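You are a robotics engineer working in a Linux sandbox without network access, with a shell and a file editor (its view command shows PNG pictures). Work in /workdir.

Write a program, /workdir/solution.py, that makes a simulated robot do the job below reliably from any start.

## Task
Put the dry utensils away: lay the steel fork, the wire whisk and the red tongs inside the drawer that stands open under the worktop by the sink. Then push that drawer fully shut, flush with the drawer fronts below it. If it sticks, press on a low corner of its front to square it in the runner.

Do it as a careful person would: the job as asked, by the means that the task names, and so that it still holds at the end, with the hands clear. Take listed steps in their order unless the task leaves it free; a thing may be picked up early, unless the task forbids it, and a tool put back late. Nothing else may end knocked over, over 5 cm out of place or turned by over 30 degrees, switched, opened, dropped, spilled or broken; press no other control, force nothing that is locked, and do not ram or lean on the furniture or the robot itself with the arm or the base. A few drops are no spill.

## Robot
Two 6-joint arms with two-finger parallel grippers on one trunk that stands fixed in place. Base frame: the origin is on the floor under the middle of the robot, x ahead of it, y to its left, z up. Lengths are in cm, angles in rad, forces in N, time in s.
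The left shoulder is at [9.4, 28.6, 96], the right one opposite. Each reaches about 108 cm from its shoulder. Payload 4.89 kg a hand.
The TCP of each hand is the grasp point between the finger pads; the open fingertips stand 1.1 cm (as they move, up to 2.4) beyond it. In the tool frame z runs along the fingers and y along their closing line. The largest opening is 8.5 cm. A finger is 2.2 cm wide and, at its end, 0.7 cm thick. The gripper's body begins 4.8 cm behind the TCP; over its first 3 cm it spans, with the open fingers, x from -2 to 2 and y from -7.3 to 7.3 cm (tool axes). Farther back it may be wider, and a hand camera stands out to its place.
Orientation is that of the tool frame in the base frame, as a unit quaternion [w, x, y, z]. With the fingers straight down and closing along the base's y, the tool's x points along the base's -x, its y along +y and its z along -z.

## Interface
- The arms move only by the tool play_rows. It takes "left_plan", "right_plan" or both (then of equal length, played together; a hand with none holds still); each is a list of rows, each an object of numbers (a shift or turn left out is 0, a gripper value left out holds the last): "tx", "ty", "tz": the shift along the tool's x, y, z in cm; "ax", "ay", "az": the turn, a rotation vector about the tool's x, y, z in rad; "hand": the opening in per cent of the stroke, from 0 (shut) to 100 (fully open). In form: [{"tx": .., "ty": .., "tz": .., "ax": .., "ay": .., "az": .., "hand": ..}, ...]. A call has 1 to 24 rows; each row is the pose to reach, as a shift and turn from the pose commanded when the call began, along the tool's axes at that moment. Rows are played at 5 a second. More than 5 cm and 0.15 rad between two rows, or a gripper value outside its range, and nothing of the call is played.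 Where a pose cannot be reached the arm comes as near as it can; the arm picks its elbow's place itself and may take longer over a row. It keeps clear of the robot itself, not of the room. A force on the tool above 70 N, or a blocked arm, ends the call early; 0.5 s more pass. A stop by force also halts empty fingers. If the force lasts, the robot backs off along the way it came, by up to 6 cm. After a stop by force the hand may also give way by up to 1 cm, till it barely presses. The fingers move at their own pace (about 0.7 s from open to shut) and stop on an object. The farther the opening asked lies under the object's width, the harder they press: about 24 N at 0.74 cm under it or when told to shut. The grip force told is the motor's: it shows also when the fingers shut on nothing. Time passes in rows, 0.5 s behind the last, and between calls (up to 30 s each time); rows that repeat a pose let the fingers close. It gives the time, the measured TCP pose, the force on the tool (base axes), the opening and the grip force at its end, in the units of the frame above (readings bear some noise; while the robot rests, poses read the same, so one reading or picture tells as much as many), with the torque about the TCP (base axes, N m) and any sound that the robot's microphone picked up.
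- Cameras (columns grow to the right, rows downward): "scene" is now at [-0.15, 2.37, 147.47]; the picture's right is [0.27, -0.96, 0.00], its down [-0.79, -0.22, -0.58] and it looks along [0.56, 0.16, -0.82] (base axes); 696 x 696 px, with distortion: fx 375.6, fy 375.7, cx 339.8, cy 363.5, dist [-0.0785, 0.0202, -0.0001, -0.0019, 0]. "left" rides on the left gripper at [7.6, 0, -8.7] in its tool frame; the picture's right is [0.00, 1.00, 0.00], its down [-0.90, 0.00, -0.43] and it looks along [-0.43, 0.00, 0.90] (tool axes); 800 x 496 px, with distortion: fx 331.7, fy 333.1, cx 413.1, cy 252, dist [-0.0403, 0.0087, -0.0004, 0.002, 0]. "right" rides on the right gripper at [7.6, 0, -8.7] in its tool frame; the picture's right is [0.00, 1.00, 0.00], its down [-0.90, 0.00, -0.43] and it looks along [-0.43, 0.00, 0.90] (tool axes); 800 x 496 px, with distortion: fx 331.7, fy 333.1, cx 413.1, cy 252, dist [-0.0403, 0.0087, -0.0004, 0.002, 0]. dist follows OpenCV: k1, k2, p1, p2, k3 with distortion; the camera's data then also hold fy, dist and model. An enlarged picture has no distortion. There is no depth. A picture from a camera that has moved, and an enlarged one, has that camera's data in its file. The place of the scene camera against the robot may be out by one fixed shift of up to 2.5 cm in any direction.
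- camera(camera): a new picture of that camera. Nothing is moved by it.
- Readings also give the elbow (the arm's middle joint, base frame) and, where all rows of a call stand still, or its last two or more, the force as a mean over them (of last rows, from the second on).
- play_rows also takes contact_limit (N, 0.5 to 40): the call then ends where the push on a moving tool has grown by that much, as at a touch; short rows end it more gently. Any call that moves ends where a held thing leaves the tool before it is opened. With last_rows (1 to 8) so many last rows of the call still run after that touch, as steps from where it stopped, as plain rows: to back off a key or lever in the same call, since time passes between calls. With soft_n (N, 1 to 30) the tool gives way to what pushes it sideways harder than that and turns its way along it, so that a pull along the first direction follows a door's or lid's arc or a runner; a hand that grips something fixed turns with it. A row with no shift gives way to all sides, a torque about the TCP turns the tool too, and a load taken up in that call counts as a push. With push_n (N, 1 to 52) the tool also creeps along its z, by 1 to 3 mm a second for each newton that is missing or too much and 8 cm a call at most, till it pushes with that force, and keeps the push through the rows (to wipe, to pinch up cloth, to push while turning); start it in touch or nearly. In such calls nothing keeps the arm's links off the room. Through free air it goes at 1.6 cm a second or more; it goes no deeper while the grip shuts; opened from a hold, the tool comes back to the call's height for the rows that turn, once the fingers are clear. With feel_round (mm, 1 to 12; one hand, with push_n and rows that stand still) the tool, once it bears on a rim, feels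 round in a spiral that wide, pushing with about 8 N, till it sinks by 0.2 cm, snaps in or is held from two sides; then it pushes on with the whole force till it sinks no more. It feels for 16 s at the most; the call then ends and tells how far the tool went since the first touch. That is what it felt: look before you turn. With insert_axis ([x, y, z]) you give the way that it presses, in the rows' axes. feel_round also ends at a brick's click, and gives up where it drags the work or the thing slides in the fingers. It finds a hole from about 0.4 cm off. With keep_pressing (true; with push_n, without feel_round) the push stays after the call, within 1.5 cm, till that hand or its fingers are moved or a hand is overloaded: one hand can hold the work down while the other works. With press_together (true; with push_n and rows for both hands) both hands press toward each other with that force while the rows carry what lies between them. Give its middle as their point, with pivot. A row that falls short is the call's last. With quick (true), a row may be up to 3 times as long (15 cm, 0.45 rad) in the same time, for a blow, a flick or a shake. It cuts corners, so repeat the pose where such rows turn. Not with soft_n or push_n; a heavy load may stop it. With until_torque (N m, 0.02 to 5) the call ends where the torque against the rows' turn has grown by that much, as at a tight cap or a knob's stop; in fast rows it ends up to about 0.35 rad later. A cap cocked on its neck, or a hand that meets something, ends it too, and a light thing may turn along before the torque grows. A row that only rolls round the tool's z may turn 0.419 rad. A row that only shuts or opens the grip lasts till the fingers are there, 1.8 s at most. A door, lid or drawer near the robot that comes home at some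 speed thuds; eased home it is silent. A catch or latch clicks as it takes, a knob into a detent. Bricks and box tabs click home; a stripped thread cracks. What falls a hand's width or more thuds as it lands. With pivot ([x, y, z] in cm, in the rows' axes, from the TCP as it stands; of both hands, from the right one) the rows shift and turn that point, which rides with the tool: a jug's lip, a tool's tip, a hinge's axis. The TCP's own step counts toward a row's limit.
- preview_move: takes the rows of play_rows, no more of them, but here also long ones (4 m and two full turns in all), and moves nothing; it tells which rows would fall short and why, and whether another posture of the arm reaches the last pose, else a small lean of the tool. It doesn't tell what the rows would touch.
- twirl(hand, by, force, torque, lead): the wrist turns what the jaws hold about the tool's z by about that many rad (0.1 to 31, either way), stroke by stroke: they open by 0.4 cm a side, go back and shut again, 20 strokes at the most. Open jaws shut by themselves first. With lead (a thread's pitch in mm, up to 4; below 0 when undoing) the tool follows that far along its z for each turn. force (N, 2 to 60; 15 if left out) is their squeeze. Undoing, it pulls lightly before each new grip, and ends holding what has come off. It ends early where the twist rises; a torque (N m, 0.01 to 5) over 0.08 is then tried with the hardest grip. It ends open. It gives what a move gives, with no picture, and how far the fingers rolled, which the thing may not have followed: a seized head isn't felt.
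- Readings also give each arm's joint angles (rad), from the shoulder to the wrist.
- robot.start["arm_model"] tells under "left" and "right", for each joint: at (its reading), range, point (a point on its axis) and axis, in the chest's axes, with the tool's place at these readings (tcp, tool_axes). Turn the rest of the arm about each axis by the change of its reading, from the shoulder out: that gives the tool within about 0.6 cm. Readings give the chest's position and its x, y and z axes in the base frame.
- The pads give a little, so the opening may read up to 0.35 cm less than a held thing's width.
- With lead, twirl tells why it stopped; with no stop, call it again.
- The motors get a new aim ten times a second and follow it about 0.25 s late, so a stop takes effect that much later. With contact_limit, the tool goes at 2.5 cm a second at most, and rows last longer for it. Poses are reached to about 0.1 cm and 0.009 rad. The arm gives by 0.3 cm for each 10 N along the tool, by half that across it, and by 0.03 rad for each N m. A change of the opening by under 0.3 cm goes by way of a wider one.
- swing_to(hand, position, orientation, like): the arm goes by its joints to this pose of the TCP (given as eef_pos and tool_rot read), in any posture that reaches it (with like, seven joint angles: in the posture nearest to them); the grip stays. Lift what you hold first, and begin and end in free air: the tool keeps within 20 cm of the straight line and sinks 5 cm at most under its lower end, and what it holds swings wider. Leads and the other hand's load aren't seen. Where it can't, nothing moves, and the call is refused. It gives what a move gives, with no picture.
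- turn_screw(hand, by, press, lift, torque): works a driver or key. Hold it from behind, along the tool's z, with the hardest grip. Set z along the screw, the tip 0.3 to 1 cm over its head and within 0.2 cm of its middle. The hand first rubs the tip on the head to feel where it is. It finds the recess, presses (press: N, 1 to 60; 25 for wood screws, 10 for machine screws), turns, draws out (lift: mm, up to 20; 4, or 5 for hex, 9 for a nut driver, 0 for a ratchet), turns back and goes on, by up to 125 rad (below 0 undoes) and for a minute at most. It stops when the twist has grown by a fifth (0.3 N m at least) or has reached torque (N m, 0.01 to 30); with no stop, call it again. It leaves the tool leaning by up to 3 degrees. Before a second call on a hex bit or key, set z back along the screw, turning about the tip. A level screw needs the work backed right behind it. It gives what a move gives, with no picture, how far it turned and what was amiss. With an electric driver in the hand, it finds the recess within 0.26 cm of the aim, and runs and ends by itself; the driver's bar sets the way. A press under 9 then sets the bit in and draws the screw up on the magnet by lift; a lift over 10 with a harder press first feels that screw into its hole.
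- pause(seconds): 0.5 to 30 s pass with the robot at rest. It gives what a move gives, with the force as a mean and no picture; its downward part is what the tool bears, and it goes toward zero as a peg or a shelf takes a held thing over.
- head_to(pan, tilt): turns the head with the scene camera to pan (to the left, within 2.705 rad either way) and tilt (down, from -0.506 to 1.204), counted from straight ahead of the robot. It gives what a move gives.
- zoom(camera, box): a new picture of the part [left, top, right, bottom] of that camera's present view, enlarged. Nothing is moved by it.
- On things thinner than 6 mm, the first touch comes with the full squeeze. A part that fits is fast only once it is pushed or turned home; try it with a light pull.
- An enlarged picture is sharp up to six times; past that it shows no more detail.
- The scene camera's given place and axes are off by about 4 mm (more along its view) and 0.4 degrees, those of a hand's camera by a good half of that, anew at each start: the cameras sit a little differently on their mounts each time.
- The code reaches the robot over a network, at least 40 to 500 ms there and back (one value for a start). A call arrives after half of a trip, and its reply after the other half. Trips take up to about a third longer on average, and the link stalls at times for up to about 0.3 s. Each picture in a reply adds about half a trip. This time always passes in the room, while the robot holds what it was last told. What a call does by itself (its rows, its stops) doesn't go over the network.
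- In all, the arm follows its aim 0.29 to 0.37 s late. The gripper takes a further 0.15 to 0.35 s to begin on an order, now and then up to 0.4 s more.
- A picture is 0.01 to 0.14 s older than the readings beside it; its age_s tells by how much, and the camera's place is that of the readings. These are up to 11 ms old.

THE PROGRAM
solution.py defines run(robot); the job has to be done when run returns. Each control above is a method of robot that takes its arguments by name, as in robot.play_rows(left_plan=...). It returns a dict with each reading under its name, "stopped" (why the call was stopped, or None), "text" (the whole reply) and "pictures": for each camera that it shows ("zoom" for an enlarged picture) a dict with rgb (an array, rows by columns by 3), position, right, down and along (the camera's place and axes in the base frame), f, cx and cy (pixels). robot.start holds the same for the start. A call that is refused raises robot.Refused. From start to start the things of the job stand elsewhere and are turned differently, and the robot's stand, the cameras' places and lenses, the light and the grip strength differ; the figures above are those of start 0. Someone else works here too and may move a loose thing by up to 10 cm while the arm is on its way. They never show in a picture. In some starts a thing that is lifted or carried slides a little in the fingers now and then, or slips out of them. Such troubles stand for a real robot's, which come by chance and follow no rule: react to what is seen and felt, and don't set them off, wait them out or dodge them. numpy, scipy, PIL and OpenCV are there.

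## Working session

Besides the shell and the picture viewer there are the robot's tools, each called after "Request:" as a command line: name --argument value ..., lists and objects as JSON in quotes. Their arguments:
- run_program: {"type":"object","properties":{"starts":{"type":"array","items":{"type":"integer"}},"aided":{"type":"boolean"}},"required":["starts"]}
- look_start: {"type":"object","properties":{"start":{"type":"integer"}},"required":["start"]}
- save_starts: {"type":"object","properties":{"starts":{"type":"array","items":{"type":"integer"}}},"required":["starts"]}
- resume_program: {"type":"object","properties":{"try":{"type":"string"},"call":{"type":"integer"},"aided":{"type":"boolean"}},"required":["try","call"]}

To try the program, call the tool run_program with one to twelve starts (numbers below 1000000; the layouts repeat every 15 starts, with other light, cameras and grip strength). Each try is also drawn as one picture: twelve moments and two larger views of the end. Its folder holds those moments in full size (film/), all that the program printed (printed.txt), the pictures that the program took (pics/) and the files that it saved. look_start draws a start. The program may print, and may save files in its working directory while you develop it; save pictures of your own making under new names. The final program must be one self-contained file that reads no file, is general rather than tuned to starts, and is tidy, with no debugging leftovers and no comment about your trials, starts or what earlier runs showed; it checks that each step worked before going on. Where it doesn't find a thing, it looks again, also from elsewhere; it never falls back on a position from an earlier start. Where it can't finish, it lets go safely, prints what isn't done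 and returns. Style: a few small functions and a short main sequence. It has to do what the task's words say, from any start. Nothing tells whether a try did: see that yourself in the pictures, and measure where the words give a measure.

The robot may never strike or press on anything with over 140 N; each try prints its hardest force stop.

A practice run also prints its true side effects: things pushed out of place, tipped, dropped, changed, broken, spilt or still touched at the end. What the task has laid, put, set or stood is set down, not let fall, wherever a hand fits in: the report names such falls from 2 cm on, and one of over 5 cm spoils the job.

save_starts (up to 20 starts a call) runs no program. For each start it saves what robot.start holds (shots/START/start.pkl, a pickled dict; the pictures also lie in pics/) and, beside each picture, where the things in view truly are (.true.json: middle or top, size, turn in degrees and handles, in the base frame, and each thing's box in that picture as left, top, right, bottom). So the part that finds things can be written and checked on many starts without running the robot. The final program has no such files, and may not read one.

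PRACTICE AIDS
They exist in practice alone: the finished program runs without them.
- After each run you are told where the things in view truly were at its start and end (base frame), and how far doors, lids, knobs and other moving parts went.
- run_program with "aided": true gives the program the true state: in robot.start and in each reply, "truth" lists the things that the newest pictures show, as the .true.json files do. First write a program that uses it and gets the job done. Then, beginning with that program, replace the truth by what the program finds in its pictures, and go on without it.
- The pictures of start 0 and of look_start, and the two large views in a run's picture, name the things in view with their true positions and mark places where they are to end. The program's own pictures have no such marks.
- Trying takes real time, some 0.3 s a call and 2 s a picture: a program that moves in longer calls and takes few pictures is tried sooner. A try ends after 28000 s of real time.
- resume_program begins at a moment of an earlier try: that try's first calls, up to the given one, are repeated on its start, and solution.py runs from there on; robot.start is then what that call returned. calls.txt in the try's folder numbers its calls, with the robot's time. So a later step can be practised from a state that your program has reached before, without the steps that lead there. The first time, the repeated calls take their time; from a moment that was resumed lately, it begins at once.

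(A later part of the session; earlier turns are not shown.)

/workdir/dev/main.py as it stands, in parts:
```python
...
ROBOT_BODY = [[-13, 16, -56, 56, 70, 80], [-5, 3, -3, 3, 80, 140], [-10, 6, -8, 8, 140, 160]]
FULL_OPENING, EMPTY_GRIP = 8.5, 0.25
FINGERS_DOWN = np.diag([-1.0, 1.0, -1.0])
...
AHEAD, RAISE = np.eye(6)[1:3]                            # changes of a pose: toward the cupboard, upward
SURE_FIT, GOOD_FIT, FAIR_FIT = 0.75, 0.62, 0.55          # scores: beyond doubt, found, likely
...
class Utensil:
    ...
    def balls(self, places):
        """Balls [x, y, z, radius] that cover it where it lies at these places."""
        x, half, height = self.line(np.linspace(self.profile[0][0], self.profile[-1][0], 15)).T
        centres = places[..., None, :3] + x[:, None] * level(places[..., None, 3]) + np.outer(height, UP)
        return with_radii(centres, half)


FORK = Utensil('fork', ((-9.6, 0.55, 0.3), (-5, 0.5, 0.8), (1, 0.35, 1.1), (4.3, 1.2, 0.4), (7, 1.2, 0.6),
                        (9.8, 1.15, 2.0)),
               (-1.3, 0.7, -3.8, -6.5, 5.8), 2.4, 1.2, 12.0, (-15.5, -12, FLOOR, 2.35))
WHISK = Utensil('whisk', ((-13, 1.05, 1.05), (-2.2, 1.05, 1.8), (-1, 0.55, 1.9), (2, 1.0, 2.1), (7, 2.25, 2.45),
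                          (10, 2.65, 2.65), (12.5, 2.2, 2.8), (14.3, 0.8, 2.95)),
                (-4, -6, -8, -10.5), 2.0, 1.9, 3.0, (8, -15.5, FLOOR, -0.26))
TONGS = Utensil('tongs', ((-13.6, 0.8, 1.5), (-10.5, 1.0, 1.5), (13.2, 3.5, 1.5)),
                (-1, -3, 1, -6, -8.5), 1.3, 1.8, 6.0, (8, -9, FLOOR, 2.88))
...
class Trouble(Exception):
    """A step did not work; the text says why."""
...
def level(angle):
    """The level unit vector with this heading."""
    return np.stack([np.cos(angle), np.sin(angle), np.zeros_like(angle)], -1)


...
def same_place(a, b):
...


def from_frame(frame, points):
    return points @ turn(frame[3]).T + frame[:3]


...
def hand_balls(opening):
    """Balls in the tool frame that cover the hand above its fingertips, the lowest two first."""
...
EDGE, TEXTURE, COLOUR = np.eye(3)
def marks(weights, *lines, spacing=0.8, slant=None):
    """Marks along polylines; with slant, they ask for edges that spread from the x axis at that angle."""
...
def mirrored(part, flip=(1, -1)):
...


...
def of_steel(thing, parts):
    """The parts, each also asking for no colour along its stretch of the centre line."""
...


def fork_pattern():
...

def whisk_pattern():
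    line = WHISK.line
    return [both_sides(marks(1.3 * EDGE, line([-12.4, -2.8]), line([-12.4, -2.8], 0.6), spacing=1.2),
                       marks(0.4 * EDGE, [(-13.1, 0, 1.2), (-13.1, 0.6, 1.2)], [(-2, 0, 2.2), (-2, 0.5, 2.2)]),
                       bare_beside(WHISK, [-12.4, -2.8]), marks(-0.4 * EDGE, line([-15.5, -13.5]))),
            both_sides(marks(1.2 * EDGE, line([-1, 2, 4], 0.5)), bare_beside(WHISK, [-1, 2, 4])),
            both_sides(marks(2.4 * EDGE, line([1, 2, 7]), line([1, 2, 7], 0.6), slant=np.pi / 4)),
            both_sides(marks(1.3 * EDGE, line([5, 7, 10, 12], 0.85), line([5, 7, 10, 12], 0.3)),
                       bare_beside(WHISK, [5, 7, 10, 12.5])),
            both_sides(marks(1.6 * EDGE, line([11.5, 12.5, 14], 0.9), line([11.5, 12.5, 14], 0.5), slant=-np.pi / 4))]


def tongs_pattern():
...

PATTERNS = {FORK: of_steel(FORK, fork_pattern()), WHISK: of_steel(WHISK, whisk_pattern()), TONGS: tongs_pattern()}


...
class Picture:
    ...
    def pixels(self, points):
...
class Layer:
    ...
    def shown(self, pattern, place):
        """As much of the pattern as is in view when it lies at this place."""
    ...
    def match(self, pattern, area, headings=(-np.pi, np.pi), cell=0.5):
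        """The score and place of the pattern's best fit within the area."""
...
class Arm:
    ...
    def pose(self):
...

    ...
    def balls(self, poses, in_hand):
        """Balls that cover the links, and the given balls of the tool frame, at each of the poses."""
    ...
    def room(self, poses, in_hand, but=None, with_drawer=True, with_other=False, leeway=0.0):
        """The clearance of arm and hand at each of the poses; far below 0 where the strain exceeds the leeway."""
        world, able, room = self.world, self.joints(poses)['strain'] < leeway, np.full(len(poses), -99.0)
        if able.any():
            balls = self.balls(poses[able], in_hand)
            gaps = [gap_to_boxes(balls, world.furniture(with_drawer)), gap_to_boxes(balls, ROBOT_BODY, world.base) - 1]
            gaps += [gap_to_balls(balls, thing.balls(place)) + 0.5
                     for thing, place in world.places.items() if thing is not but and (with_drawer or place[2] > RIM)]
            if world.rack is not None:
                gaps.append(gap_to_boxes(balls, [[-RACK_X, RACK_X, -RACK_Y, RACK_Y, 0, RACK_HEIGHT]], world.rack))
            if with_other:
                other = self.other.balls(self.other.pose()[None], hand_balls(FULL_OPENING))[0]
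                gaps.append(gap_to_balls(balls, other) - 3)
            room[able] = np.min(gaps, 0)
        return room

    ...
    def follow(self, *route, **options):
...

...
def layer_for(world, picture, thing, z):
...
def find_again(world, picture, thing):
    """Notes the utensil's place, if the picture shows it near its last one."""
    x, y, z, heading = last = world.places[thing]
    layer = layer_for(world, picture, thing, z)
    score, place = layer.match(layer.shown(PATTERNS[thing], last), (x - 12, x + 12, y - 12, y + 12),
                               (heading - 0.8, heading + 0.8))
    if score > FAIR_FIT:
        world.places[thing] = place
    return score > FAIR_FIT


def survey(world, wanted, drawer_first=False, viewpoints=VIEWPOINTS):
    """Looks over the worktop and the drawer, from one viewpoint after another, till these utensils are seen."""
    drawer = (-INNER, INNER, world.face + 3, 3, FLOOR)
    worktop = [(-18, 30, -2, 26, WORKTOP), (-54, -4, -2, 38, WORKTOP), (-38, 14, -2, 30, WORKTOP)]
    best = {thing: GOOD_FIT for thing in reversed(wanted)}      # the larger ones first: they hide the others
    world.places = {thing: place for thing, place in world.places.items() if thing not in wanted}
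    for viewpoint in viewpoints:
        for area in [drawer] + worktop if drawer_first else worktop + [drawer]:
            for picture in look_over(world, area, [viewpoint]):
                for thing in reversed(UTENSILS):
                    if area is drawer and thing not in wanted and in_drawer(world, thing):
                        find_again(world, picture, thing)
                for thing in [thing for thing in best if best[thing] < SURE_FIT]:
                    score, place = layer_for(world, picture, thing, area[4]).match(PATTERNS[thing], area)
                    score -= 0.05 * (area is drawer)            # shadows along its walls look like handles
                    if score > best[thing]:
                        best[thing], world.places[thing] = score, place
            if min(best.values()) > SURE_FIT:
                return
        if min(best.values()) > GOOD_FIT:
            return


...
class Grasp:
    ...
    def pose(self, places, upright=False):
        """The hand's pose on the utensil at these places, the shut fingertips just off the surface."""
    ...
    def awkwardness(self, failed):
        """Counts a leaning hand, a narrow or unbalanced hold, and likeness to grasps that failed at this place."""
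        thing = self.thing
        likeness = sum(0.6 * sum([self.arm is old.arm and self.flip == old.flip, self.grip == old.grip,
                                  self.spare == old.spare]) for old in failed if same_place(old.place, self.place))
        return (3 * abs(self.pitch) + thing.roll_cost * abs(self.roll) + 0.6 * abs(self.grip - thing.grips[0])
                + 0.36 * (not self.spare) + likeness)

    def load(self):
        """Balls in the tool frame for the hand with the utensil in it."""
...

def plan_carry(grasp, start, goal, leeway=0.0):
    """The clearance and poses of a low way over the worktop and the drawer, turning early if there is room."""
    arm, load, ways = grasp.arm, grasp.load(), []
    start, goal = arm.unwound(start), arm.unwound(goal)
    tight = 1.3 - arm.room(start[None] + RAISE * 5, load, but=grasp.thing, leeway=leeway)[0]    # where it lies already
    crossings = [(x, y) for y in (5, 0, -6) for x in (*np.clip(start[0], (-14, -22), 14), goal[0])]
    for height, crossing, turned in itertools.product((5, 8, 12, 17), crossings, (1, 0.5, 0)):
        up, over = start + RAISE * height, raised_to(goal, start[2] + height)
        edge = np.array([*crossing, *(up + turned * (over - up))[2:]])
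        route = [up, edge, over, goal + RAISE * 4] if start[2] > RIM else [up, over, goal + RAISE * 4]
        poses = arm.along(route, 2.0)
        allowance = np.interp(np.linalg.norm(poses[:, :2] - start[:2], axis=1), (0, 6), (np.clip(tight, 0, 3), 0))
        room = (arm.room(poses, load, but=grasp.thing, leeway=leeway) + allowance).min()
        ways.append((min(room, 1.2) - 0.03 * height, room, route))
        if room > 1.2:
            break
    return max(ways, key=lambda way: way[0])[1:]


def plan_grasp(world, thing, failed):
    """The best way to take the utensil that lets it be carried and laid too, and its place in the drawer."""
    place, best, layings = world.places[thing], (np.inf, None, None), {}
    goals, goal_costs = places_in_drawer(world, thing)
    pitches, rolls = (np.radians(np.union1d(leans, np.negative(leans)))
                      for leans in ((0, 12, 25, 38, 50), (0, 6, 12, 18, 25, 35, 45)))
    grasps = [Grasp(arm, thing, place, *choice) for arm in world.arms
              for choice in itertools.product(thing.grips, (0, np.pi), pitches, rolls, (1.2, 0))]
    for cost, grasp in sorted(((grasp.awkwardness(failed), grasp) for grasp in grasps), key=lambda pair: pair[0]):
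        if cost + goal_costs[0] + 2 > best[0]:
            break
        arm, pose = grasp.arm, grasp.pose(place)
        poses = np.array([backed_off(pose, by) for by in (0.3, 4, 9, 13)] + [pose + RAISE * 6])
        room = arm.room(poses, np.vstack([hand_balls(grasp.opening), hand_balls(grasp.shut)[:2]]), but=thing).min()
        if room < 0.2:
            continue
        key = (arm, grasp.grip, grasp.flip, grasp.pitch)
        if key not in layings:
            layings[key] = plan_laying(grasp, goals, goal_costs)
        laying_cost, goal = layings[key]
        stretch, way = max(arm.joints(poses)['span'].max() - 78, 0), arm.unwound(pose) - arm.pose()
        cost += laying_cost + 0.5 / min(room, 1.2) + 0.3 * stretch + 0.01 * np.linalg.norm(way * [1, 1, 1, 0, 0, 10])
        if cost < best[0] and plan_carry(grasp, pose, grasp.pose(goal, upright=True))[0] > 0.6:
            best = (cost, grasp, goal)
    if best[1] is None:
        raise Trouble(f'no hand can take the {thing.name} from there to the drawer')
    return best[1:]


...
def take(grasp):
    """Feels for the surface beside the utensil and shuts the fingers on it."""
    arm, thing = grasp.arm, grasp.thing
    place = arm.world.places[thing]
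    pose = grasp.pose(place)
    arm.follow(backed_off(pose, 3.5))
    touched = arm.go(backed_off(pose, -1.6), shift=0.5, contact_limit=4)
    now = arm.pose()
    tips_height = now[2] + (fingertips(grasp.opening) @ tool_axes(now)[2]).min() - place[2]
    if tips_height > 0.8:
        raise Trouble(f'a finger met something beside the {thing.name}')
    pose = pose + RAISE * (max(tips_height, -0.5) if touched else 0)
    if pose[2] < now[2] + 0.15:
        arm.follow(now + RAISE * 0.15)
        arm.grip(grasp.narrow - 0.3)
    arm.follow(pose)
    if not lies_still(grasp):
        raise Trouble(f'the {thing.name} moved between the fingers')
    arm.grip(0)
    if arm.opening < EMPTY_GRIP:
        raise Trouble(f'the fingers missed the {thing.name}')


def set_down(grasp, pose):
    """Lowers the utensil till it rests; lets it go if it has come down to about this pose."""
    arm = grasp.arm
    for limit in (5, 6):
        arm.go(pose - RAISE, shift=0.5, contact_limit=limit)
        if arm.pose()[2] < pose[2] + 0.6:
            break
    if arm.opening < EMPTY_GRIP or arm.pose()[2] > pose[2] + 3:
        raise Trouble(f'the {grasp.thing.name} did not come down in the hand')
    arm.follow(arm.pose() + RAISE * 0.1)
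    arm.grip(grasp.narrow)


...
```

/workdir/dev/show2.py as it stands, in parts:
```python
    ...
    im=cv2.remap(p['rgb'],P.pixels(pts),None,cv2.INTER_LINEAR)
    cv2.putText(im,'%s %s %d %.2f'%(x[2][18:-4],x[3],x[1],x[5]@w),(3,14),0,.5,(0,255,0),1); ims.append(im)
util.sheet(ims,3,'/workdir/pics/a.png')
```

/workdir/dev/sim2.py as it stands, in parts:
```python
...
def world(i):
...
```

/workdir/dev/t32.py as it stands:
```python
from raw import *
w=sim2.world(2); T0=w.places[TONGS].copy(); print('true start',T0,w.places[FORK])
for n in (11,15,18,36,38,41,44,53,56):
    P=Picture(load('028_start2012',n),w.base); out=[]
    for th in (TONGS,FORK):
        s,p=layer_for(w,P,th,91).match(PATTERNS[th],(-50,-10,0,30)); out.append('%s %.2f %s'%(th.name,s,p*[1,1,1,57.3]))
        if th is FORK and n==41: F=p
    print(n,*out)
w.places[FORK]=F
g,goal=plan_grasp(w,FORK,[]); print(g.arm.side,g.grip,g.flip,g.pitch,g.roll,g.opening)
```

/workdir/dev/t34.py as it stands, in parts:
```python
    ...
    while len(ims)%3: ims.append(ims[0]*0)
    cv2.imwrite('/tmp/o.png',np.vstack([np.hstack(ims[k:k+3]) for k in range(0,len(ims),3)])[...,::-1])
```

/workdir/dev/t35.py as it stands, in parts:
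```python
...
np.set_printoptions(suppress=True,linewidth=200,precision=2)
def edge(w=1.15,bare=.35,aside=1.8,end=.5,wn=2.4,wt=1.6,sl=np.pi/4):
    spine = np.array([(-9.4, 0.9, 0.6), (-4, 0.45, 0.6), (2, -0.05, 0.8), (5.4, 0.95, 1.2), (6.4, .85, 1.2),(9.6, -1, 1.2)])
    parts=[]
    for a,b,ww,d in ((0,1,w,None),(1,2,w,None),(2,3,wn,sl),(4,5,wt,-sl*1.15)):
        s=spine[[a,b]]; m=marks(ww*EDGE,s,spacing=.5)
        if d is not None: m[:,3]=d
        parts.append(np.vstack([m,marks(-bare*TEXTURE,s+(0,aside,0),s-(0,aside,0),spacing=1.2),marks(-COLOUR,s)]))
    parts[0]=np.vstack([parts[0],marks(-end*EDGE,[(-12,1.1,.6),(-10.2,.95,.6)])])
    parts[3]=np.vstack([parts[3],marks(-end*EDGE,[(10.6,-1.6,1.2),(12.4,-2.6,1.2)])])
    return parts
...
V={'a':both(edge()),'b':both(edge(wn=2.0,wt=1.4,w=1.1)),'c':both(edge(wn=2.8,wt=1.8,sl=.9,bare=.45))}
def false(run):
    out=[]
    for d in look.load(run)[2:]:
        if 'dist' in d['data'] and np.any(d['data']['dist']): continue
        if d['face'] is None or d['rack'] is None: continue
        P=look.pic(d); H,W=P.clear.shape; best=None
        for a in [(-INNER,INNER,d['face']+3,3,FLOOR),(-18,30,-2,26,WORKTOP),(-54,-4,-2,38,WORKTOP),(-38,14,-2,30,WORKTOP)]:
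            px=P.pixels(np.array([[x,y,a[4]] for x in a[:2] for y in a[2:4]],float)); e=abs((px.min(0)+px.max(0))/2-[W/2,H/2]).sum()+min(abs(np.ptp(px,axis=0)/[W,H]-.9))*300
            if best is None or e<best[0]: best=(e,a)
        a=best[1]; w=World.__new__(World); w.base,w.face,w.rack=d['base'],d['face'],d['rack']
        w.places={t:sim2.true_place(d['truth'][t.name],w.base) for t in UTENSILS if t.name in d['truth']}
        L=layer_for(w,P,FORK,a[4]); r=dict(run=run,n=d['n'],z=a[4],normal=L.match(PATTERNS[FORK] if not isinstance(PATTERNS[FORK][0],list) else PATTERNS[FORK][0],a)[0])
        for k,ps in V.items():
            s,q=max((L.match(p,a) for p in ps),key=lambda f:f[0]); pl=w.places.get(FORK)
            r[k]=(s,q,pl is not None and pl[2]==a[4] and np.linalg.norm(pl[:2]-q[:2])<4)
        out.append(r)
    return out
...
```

```bash
cd /workdir/dev; export OMP_NUM_THREADS=1 OPENBLAS_NUM_THREADS=1; python - <<'E'
s=open('main.py').read()
def rep(a,b):
    global s
    assert s.count(a)==1,(a,s.count(a)); s=s.replace(a,b)
rep("FULL_OPENING, EMPTY_GRIP = 8.5, 0.25","FULL_OPENING, EMPTY_GRIP = 8.5, 0.12")
rep("self.profile[-1][0], 15)).T","self.profile[-1][0], 25)).T")
rep("thing.balls(place)) + 0.5\n","thing.balls(place)) + 0.2\n")
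rep("2.4, 1.2, 12.0,","2.4, 1.2, 25.0,")
rep('''def whisk_pattern():''','''def fork_on_edge_pattern():
    """A thin S, weighted down so that only a close fit counts."""
    spine = np.array([(-9.4, 0.9, 0.6), (-4, 0.45, 0.6), (2, 0, 0.8), (5.4, 0.95, 1.2), (6.4, 0.85, 1.2), (9.6, -1, 1.2)])
    parts = []
    for k, weight, direction in ((0, 0.83, -0.08), (1, 0.83, -0.08), (2, 1.5, 0.8), (4, 1.05, -0.9)):
        line = spine[k:k + 2]
        edges = marks(weight * EDGE, line, spacing=0.5)
        edges[:, 3] = direction
        parts.append(np.vstack([edges, marks(-0.27 * TEXTURE, line + (0, 1.8, 0), line - (0, 1.8, 0))]))
    parts[0] = np.vstack([parts[0], marks(-0.4 * EDGE, [(-12, 1.1, 0.6), (-10.2, 0.95, 0.6)])])
    return parts


def whisk_pattern():''')
rep('''PATTERNS = {FORK: of_steel(FORK, fork_pattern()), WHISK: of_steel(WHISK, whisk_pattern()), TONGS: tongs_pattern()}
''','''ON_EDGE = of_steel(FORK, fork_on_edge_pattern())
LOOKS = {FORK: [of_steel(FORK, fork_pattern()), ON_EDGE, [mirrored(part) for part in ON_EDGE]],
         WHISK: [of_steel(WHISK, whisk_pattern())], TONGS: [tongs_pattern()]}       # the usual look first
''')
rep('''    score, place = layer.match(layer.shown(PATTERNS[thing], last), (x - 12, x + 12, y - 12, y + 12),
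                               (heading - 0.8, heading + 0.8))
    if score > FAIR_FIT:
        world.places[thing] = place
    return score > FAIR_FIT
''','''    for pattern in LOOKS[thing]:
        score, place = layer.match(layer.shown(pattern, last), (x - 12, x + 12, y - 12, y + 12),
                                   (heading - 0.8, heading + 0.8))
        if score > FAIR_FIT:
            world.places[thing] = place
            return True
    return False
''')
rep('''                    score, place = layer_for(world, picture, thing, area[4]).match(PATTERNS[thing], area)
                    score -= 0.05 * (area is drawer)            # shadows along its walls look like handles
                    if score > best[thing]:
                        best[thing], world.places[thing] = score, place
''','''                    layer = layer_for(world, picture, thing, area[4])
                    for score, place in (layer.match(pattern, area) for pattern in LOOKS[thing]):
                        score -= 0.05 * (area is drawer)        # shadows along its walls look like handles
                        if score > best[thing]:
                            best[thing], world.places[thing] = score, place
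                            break
''')
rep('''        likeness = sum(0.6 * sum([self.arm is old.arm and self.flip == old.flip, self.grip == old.grip,
                                  self.spare == old.spare]) for old in failed if same_place(old.place, self.place))
''','''        likeness = sum(2.2 * (abs(self.grip - old.grip) < 3) + 0.6 * (self.spare == old.spare)
                       + 0.6 * (self.arm is old.arm and self.flip == old.flip)
                       for old in failed if same_place(old.place, self.place))
''')
rep('''def plan_carry(grasp, start, goal, leeway=0.0):''','''def drawn_out(grasp, pose):
    """Where the hand draws the utensil before lifting it, so that no end of it rises under the rack."""
    arm, thing = grasp.arm, grasp.thing
    poses = pose + np.outer((0, -2.5, 2.5, -4.5, 4.5), [*level(grasp.place[3]), 0, 0, 0])
    free = ((arm.room(poses + RAISE * 0.5, hand_balls(grasp.shut), but=thing) > 0)
            & (arm.room(poses + RAISE * 5, grasp.load(), but=thing) > 0))
    return poses[free.argmax()]


def plan_carry(grasp, start, goal, leeway=0.0):''')
rep('''plan_carry(grasp, pose, grasp.pose(goal, upright=True))[0] > 0.6:''','''plan_carry(grasp, drawn_out(grasp, pose), grasp.pose(goal, upright=True))[0] > 0.6:''')
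rep('''        raise Trouble(f'the fingers missed the {thing.name}')
''','''        raise Trouble(f'the fingers missed the {thing.name}')
    arm.follow(drawn_out(grasp, arm.pose()), shift=1)
''')
rep('''    if arm.opening < EMPTY_GRIP or arm.pose()[2] > pose[2] + 3:
        raise Trouble(f'the {grasp.thing.name} did not come down in the hand')''','''    if arm.pose()[2] > pose[2] + 3:
        raise Trouble(f'the {grasp.thing.name} met something on its way down')''')
open('main.py','w').write(s)
E
awk 'length>120' main.py; grep -ln PATTERNS *.py | tr '\n' ' '
sed -i 's/PATTERNS\[\([a-zA-Z]*\)\]/LOOKS[\1][0]/g' look.py raw.py ev3.py ev2.py t32.py
python - <<'E'
s=open('/workdir/dev/t35.py').read()
import re
a=s.index("V={"); b=s.index('def false')
s=s[:a]+"V={'a':LOOKS[FORK][1:]}\n"+s[b:]
s=s.replace("PATTERNS[FORK] if not isinstance(PATTERNS[FORK][0],list) else PATTERNS[FORK][0]","LOOKS[FORK][0]")
open('/workdir/dev/t35.py','w').write(s)
E
time python t35.py '020*' '021*' '022*' '023*' '024*' '025*'
```

```text
    spine = np.array([(-9.4, 0.9, 0.6), (-4, 0.45, 0.6), (2, 0, 0.8), (5.4, 0.95, 1.2), (6.4, 0.85, 1.2), (9.6, -1, 1.2)])
ev2.py ev3.py look.py main_v0.py main_v1.py main_v2.py main_v3.py main_v4.py main_v5.py main_v6.py raw.py t26.py t29.py t32.py t35.py v2.py v3.py vband.py vneutral.py vnone.py t199 95  | 0.82 [-0.3  0.2] 2
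t199 100  | 0.70 [0.4 0.6] 0
t199 102  | 0.65 [ 0.5 -0.1] -2
t199 112  | 0.68 [0.3 0.2] -3
t199 114  | 0.61 [-0.1  0.3] -1
t199 121  | 0.66 [0.4 0.6] 1
t199 124  | 0.72 [-0.2  0.6] -1
t206 205  | 0.60 [ 0.7 -0.2] 1
t206 211  | 0.59 [ 0.3 -0.1] -1
t206 213  | 0.64 [ 0.3 -0.6] -0
t206 223  | 0.64 [ 0.1 -0.7] -0
t206 225  | 0.67 [ 0.2 -0.6] 0
t206 231  | 0.67 [-0.1 -0.7] -0
t206 234  | 0.67 [ 0.3 -0.5] 2
2016 161  | 0.58 [ 0.8 -0.2] 2
2016 194  | 0.62 [ 0.7 -0.2] -0
2016 203  | 0.69 [0.1 0.4] 1
2016 215  | 0.72 [ 0.3 -0.2] 0
t108 79  | 0.65 [0.1 0. ] 2
t108 88  | 0.67 [-0.3  0.1] 0
t108 99  | 0.68 [-0.   0.3] -0
t108 127  | 0.51 [5.3 0.8] 6
t108 130  | 0.47 [5.9 0.4] -4
t108 134  | 0.23 [4.1 2.9] 178
t108 153  | 0.49 [-0.5  0.2] 4
t108 163  | 0.50 [-0.   0.1] -4
t108 172  | 0.61 [0.8 0. ] -2
a 181 [0.4  0.53 0.6 ] 024171:14 0.61 [-35   1  91 -36] 020108:12 0.61 [ -38   10   91 -176] 020108:53 0.60 [ -38   10   91 -176] 020108:36 0.60 [ -38   10   91 -176] 024168:12 0.59 [ -38   10   91 -176] 020108:83 0.59 [ -38   10   91 -176]
  on the flat fork 79 [0.53 0.66 0.69] beats normal 6
real	3m43.457s
user	7m9.436s
sys	0m0.932s
```

```bash
cd /workdir/dev; diff main_v6.py main.py; cmp ../solution.py main_v6.py && echo solution is v6
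```

```text
23c23
< FULL_OPENING, EMPTY_GRIP = 8.5, 0.25
---
> FULL_OPENING, EMPTY_GRIP = 8.5, 0.12
50c50
<         x, half, height = self.line(np.linspace(self.profile[0][0], self.profile[-1][0], 15)).T
---
>         x, half, height = self.line(np.linspace(self.profile[0][0], self.profile[-1][0], 25)).T
57c57
<                (-1.3, 0.7, -3.8, -6.5, 5.8), 2.4, 1.2, 12.0, (-15.5, -12, FLOOR, 2.35))
---
>                (-1.3, 0.7, -3.8, -6.5, 5.8), 2.4, 1.2, 25.0, (-15.5, -12, FLOOR, 2.35))
219a220,232
> def fork_on_edge_pattern():
>     """A thin S, weighted down so that only a close fit counts."""
>     spine = np.array([(-9.4, 0.9, 0.6), (-4, 0.45, 0.6), (2, 0, 0.8), (5.4, 0.95, 1.2), (6.4, 0.85, 1.2), (9.6, -1, 1.2)])
>     parts = []
>     for k, weight, direction in ((0, 0.83, -0.08), (1, 0.83, -0.08), (2, 1.5, 0.8), (4, 1.05, -0.9)):
>         line = spine[k:k + 2]
>         edges = marks(weight * EDGE, line, spacing=0.5)
>         edges[:, 3] = direction
>         parts.append(np.vstack([edges, marks(-0.27 * TEXTURE, line + (0, 1.8, 0), line - (0, 1.8, 0))]))
>     parts[0] = np.vstack([parts[0], marks(-0.4 * EDGE, [(-12, 1.1, 0.6), (-10.2, 0.95, 0.6)])])
>     return parts
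> 
> 
266c279,281
< PATTERNS = {FORK: of_steel(FORK, fork_pattern()), WHISK: of_steel(WHISK, whisk_pattern()), TONGS: tongs_pattern()}
---
> ON_EDGE = of_steel(FORK, fork_on_edge_pattern())
> LOOKS = {FORK: [of_steel(FORK, fork_pattern()), ON_EDGE, [mirrored(part) for part in ON_EDGE]],
>          WHISK: [of_steel(WHISK, whisk_pattern())], TONGS: [tongs_pattern()]}       # the usual look first
493c508
<             gaps += [gap_to_balls(balls, thing.balls(place)) + 0.5
---
>             gaps += [gap_to_balls(balls, thing.balls(place)) + 0.2
666,670c681,687
<     score, place = layer.match(layer.shown(PATTERNS[thing], last), (x - 12, x + 12, y - 12, y + 12),
<                                (heading - 0.8, heading + 0.8))
<     if score > FAIR_FIT:
<         world.places[thing] = place
<     return score > FAIR_FIT
---
>     for pattern in LOOKS[thing]:
>         score, place = layer.match(layer.shown(pattern, last), (x - 12, x + 12, y - 12, y + 12),
>                                    (heading - 0.8, heading + 0.8))
>         if score > FAIR_FIT:
>             world.places[thing] = place
>             return True
>     return False
686,689c703,708
<                     score, place = layer_for(world, picture, thing, area[4]).match(PATTERNS[thing], area)
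<                     score -= 0.05 * (area is drawer)            # shadows along its walls look like handles
<                     if score > best[thing]:
<                         best[thing], world.places[thing] = score, place
---
>                     layer = layer_for(world, picture, thing, area[4])
>                     for score, place in (layer.match(pattern, area) for pattern in LOOKS[thing]):
>                         score -= 0.05 * (area is drawer)        # shadows along its walls look like handles
>                         if score > best[thing]:
>                             best[thing], world.places[thing] = score, place
>                             break
731,732c750,752
<         likeness = sum(0.6 * sum([self.arm is old.arm and self.flip == old.flip, self.grip == old.grip,
<                                   self.spare == old.spare]) for old in failed if same_place(old.place, self.place))
---
>         likeness = sum(2.2 * (abs(self.grip - old.grip) < 3) + 0.6 * (self.spare == old.spare)
>                        + 0.6 * (self.arm is old.arm and self.flip == old.flip)
>                        for old in failed if same_place(old.place, self.place))
772a793,801
> def drawn_out(grasp, pose):
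>     """Where the hand draws the utensil before lifting it, so that no end of it rises under the rack."""
>     arm, thing = grasp.arm, grasp.thing
>     poses = pose + np.outer((0, -2.5, 2.5, -4.5, 4.5), [*level(grasp.place[3]), 0, 0, 0])
>     free = ((arm.room(poses + RAISE * 0.5, hand_balls(grasp.shut), but=thing) > 0)
>             & (arm.room(poses + RAISE * 5, grasp.load(), but=thing) > 0))
>     return poses[free.argmax()]
> 
> 
814c843
<         if cost < best[0] and plan_carry(grasp, pose, grasp.pose(goal, upright=True))[0] > 0.6:
---
>         if cost < best[0] and plan_carry(grasp, drawn_out(grasp, pose), grasp.pose(goal, upright=True))[0] > 0.6:
868a898
>     arm.follow(drawn_out(grasp, arm.pose()), shift=1)
878,879c908,909
<     if arm.opening < EMPTY_GRIP or arm.pose()[2] > pose[2] + 3:
<         raise Trouble(f'the {grasp.thing.name} did not come down in the hand')
---
>     if arm.pose()[2] > pose[2] + 3:
>         raise Trouble(f'the {grasp.thing.name} met something on its way down')
solution is v6
```

```bash
cd /workdir/dev; export OMP_NUM_THREADS=1 OPENBLAS_NUM_THREADS=1; cat > t36.py <<'E'
import pickle,look,util; from main import *
R=pickle.load(open('R35.pkl','rb')); b=sorted([r for r in R if not r['a'][2]],key=lambda r:-r['a'][0]); ims=[]; seen=set()
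for r in b:
    if (r['run'],round(r['a'][1][0]/3)) in seen: continue
    seen.add((r['run'],round(r['a'][1][0]/3)))
    d=[d for d in look.load(r['run']) if d['n']==r['n']][0]; P=look.pic(d); pl=r['a'][1]
    g=np.stack(np.meshgrid(np.arange(-14,14,.05),np.arange(5,-5,-.05)),-1); g=np.dstack([g,np.full(g.shape[:2],.9)])
    im=cv2.remap(P.rgb,P.pixels(from_frame(pl,g)),None,cv2.INTER_LINEAR); cv2.putText(im,'%s %d %.2f'%(r['run'],r['n'],r['a'][0]),(5,15),0,.5,(255,0,255),1); ims.append(im)
    if len(ims)==12: break
cv2.imwrite('/tmp/o.png',np.vstack([np.hstack(ims[k:k+3]) for k in range(0,len(ims),3)])[...,::-1])
E
python t36.py
```

```text
(no output)
```

View /tmp/o.png

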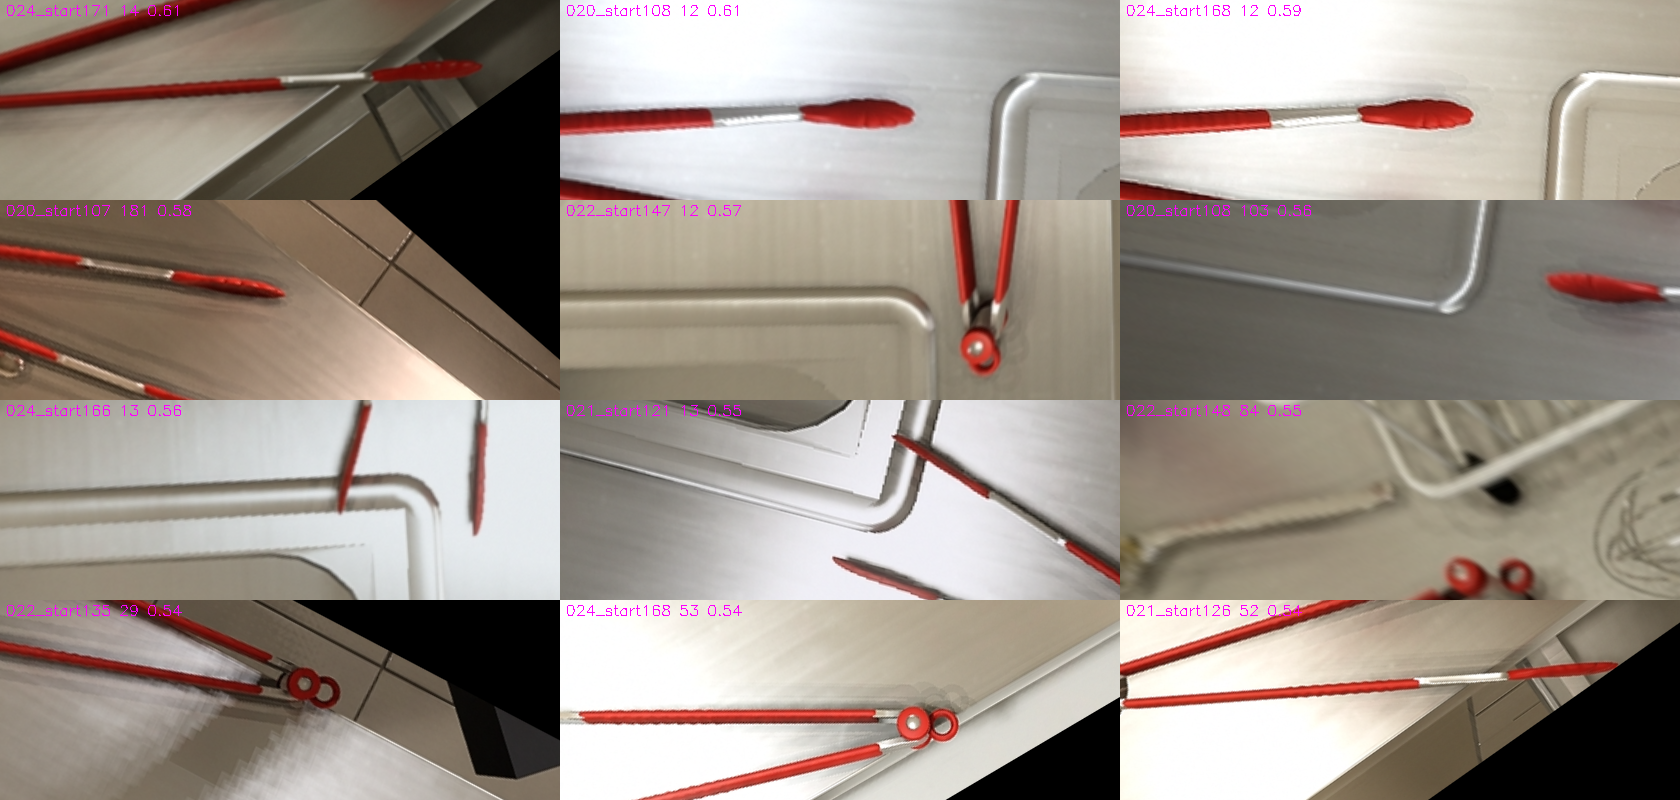

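```bash
cd /workdir/dev; export OMP_NUM_THREADS=1 OPENBLAS_NUM_THREADS=1; python - <<'E'
s=open('main.py').read()
a=s.index('def fork_on_edge_pattern'); b=s.index('def whisk_pattern')
s=s[:a]+'''def fork_on_edge_pattern(side):
    """A thin S that bends to one side or the other, weighted down so that only a close fit counts."""
    stretches = [([(-9.4, 0.9, 0.6), (-4, 0.45, 0.6)], 0.85, None), ([(-4, 0.45, 0.6), (2, 0, 0.8)], 0.85, None),
                 ([(2.1, 0.05, 0.8), (5.4, 0.95, 1.2)], 1.6, 0.8), ([(6.4, 0.85, 1.2), (9.6, -1, 1.2)], 1.1, -0.9)]
    parts = []
    for line, weight, direction in stretches:
        edges, aside = marks(weight * EDGE - COLOUR, line, spacing=0.5), np.array([0, 1.8, 0])
        edges[:, 3] = direction or edges[:, 3]
        parts.append(np.vstack([edges, marks(-0.27 * TEXTURE, line + aside, line - aside)]))
    return [part if side > 0 else mirrored(part) for part in parts]


'''+s[b:]
a=s.index('ON_EDGE = '); b=s.index('         WHISK: [of_steel')
s=s[:a]+"LOOKS = {FORK: [of_steel(FORK, fork_pattern()), fork_on_edge_pattern(1), fork_on_edge_pattern(-1)],\n"+s[b:]
open('main.py','w').write(s)
E
awk 'length>120' main.py; time python t35.py '020*' '021*' '022*' '023*' '024*' '025*'
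```

```text
t199 95  | 0.77 [-0.2  0.1] 3
t199 100  | 0.68 [0.2 0.2] -0
t199 102  | 0.63 [0.3 0.3] -3
t199 112  | 0.64 [0.1 0.1] -1
t199 114  | 0.60 [ 0.2 -0.4] -1
t199 121  | 0.60 [ 0.4 -0.1] -1
t199 124  | 0.69 [ 0.6 -0.2] 1
t206 205  | 0.65 [ 0.7 -0.2] 3
t206 211  | 0.60 [ 0.8 -0.1] -3
t206 213  | 0.66 [ 0.1 -0.6] 0
t206 223  | 0.65 [ 0.2 -0.7] -0
t206 225  | 0.71 [ 0.3 -0.6] 1
t206 231  | 0.68 [-0.  -0.5] -3
t206 234  | 0.69 [-0.1 -0.6] 1
2016 161  | 0.62 [ 0.9 -0.2] 2
2016 194  | 0.67 [ 0.9 -0.4] -0
2016 203  | 0.72 [0.  0.3] 1
2016 215  | 0.71 [ 0.6 -0.4] 0
t108 79  | 0.72 [ 0.4 -0. ] 1
t108 88  | 0.68 [-0.2 -0. ] -1
t108 99  | 0.70 [0.1 0.3] 1
t108 127  | 0.53 [5.2 0.8] 6
t108 130  | 0.48 [6.2 0.2] -5
t108 134  | 0.24 [7.2 2.6] -10
t108 153  | 0.64 [0.2 0.2] 1
t108 163  | 0.60 [0.2 0.5] 1
t108 172  | 0.72 [ 0.8 -0.1] -1
a 183 [0.41 0.56 0.65] 020107:181 0.67 [ -42    2   91 -144] 020108:103 0.66 [-49   9  91   8] 022147:23 0.64 [-46  13  91 -92] 020108:83 0.64 [ -38   10   91 -178] 020108:12 0.64 [ -38   10   91 -178] 020108:53 0.63 [ -38   10   91 -178]
  on the flat fork 77 [0.56 0.68 0.72] beats normal 7
real	2m27.926s
user	4m44.385s
sys	0m0.966s
```

```bash
cd /workdir/dev; export OMP_NUM_THREADS=1 OPENBLAS_NUM_THREADS=1; python - <<'E'
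s=open('t35.py').read()
a=s.index('def edge'); b=s.index('def false')
s=s[:a]+'''H=[(-9.4,.9,.6),(-4,.45,.6),(2,0,.8)]; N=[(2.1,.05,.8),(5.4,.95,1.2)]; T=[(6.4,.85,1.2),(9.6,-1,1.2)]
def edge(spec,bare,col=.35):
    parts=[]; aside=np.array([0,1.8,0])
    for line,w,d in spec:
        m=marks(w*EDGE-COLOUR,line,spacing=.5)
        if d: m[:,3]=d
        parts.append(np.vstack([m,marks(-bare*TEXTURE,line+aside,line-aside),marks(-col*COLOUR,line+aside*.35,line-aside*.35)]))
    return [parts,[mirrored(x) for x in parts]]
V={'a':edge([(H,.85,0),(N,.95,0),(N,1.7,.8),(T,.95,0),(T,1.2,-.9)],.27,1),
   'b':edge([(H,.85,0),(N,1.15,.6),(T,1.0,-.7)],.27,1),
   'c':edge([(H,1.0,0),(N,1.35,.6),(T,1.15,-.7)],.6,1)}
'''+s[b:]
open('t35.py','w').write(s)
E
time python t35.py '020*' '021*' '022*' '023*' '024*' '025*'
```

```text
t199 95  | 0.79 [0.2 0.3] 5 | 0.77 [-0.1  0.2] 4 | 0.85 [-0.2  0.2] 4
t199 100  | 0.71 [-0.1 -0.1] -1 | 0.73 [-0.1 -0.3] -1 | 0.77 [-0.1 -0.5] -1
t199 102  | 0.69 [0.2 0.2] -2 | 0.71 [ 0.3 -0.1] -1 | 0.79 [ 0.4 -0.1] -1
t199 112  | 0.67 [-0.1 -0. ] 1 | 0.67 [0.  0.1] -0 | 0.69 [0.1 0.1] -1
t199 114  | 0.61 [ 0.3 -0.2] 1 | 0.63 [ 0.2 -0.6] -1 | 0.62 [ 0.2 -0.6] -1
t199 121  | 0.69 [0.  0.1] 1 | 0.67 [ 0.1 -0. ] -0 | 0.73 [ 0.1 -0. ] 0
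t199 124  | 0.73 [ 0.7 -0.2] 1 | 0.73 [ 0.6 -0.2] 1 | 0.81 [ 0.5 -0.2] 1
t206 205  | 0.68 [ 0.6 -0.2] 2 | 0.69 [ 0.7 -0.2] 2 | 0.75 [ 0.7 -0.2] 2
t206 211  | 0.65 [-0.  -0.1] -5 | 0.63 [ 0.1 -0.1] -3 | 0.68 [ 0.1 -0. ] -1
t206 213  | 0.69 [ 0.1 -0.6] -1 | 0.70 [ 0.1 -0.6] 0 | 0.77 [ 0.1 -0.6] -0
t206 223  | 0.70 [ 0.2 -0.8] -0 | 0.72 [ 0.2 -0.8] -0 | 0.75 [ 0.2 -0.7] -1
t206 225  | 0.77 [ 0.3 -0.6] 1 | 0.78 [ 0.3 -0.6] 1 | 0.86 [ 0.3 -0.6] 1
t206 231  | 0.74 [-0.  -0.5] -2 | 0.74 [-0.  -0.5] -2 | 0.79 [-0.1 -0.5] -2
t206 234  | 0.74 [-0.2 -0.7] 1 | 0.74 [-0.2 -0.6] 1 | 0.79 [-0.2 -0.6] 1
2016 161  | 0.63 [ 0.9 -0.3] 3 | 0.64 [ 0.9 -0.3] 3 | 0.68 [ 0.8 -0.3] 2
2016 194  | 0.70 [ 0.9 -0.4] -0 | 0.73 [ 0.8 -0.3] -0 | 0.81 [ 0.8 -0.3] -0
2016 203  | 0.75 [0.  0.3] 1 | 0.77 [0.  0.2] 0 | 0.83 [0.  0.3] -1
2016 215  | 0.76 [ 0.5 -0.4] 1 | 0.77 [ 0.6 -0.4] 0 | 0.87 [ 0.6 -0.4] 0
t108 79  | 0.79 [0. 0.] 3 | 0.78 [0. 0.] 3 | 0.90 [0. 0.] 3
t108 88  | 0.70 [-0.8  0.3] -0 | 0.71 [-0.7  0.2] -0 | 0.80 [-0.7  0.1] -0
t108 99  | 0.76 [-0.2  0.3] 1 | 0.75 [-0.1  0.4] 1 | 0.86 [-0.1  0.4] 1
t108 127  | 0.67 [0.6 0.4] -5 | 0.62 [0.7 0.4] -5 | 0.69 [0.6 0.4] -5
t108 130  | 0.67 [ 0.6 -0.2] -2 | 0.60 [ 0.6 -0.2] -2 | 0.65 [ 0.7 -0.2] -2
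t108 134  | 0.35 [4.1 3.8] -7 | 0.39 [4.1 3.8] -7 | 0.44 [4.1 3.8] -7
t108 153  | 0.74 [0.2 0.2] 1 | 0.71 [0.2 0.2] 1 | 0.78 [0.2 0.2] 1
t108 163  | 0.64 [-0.8  0.2] 1 | 0.64 [-0.5  0.3] -0 | 0.69 [-0.5  0.3] 0
t108 172  | 0.77 [0.8 0. ] -1 | 0.75 [0.8 0. ] -1 | 0.85 [0.8 0. ] -1
a 198 [0.48 0.64 0.69] 020115:32 0.69 [ -49   21   91 -104] 021121:13 0.69 [ -49   22   91 -104] 024174:13 0.69 [ -49   22   91 -105] 024175:13 0.68 [ -49   23   91 -104] 024167:15 0.68 [ -49   22   91 -105] 022159:13 0.68 [ -49   22   91 -104]
  on the flat fork 62 [0.61 0.7  0.78] beats normal 7
b 182 [0.45 0.59 0.64] 020115:32 0.65 [ -49   21   91 -104] 024174:13 0.65 [ -49   22   91 -105] 024167:15 0.64 [ -49   22   91 -104] 021121:13 0.64 [ -49   22   91 -104] 024175:13 0.64 [ -49   23   91 -104] 020115:13 0.64 [ -49   21   91 -104]
  on the flat fork 78 [0.62 0.7  0.76] beats normal 7
c 203 [0.52 0.63 0.69] 022148:84 0.72 [-13  23  91 -26] 022149:13 0.69 [-50  23  91 -91] 021133:10 0.69 [  5  16  91 170] 022157:10 0.67 [-16  14  91  95] 020118:12 0.67 [-50  38  91  90] 020108:149 0.66 [-49  38  91  89]
  on the flat fork 57 [0.63 0.72 0.88] beats normal 8
real	6m33.005s
user	12m40.810s
sys	0m1.205s
```

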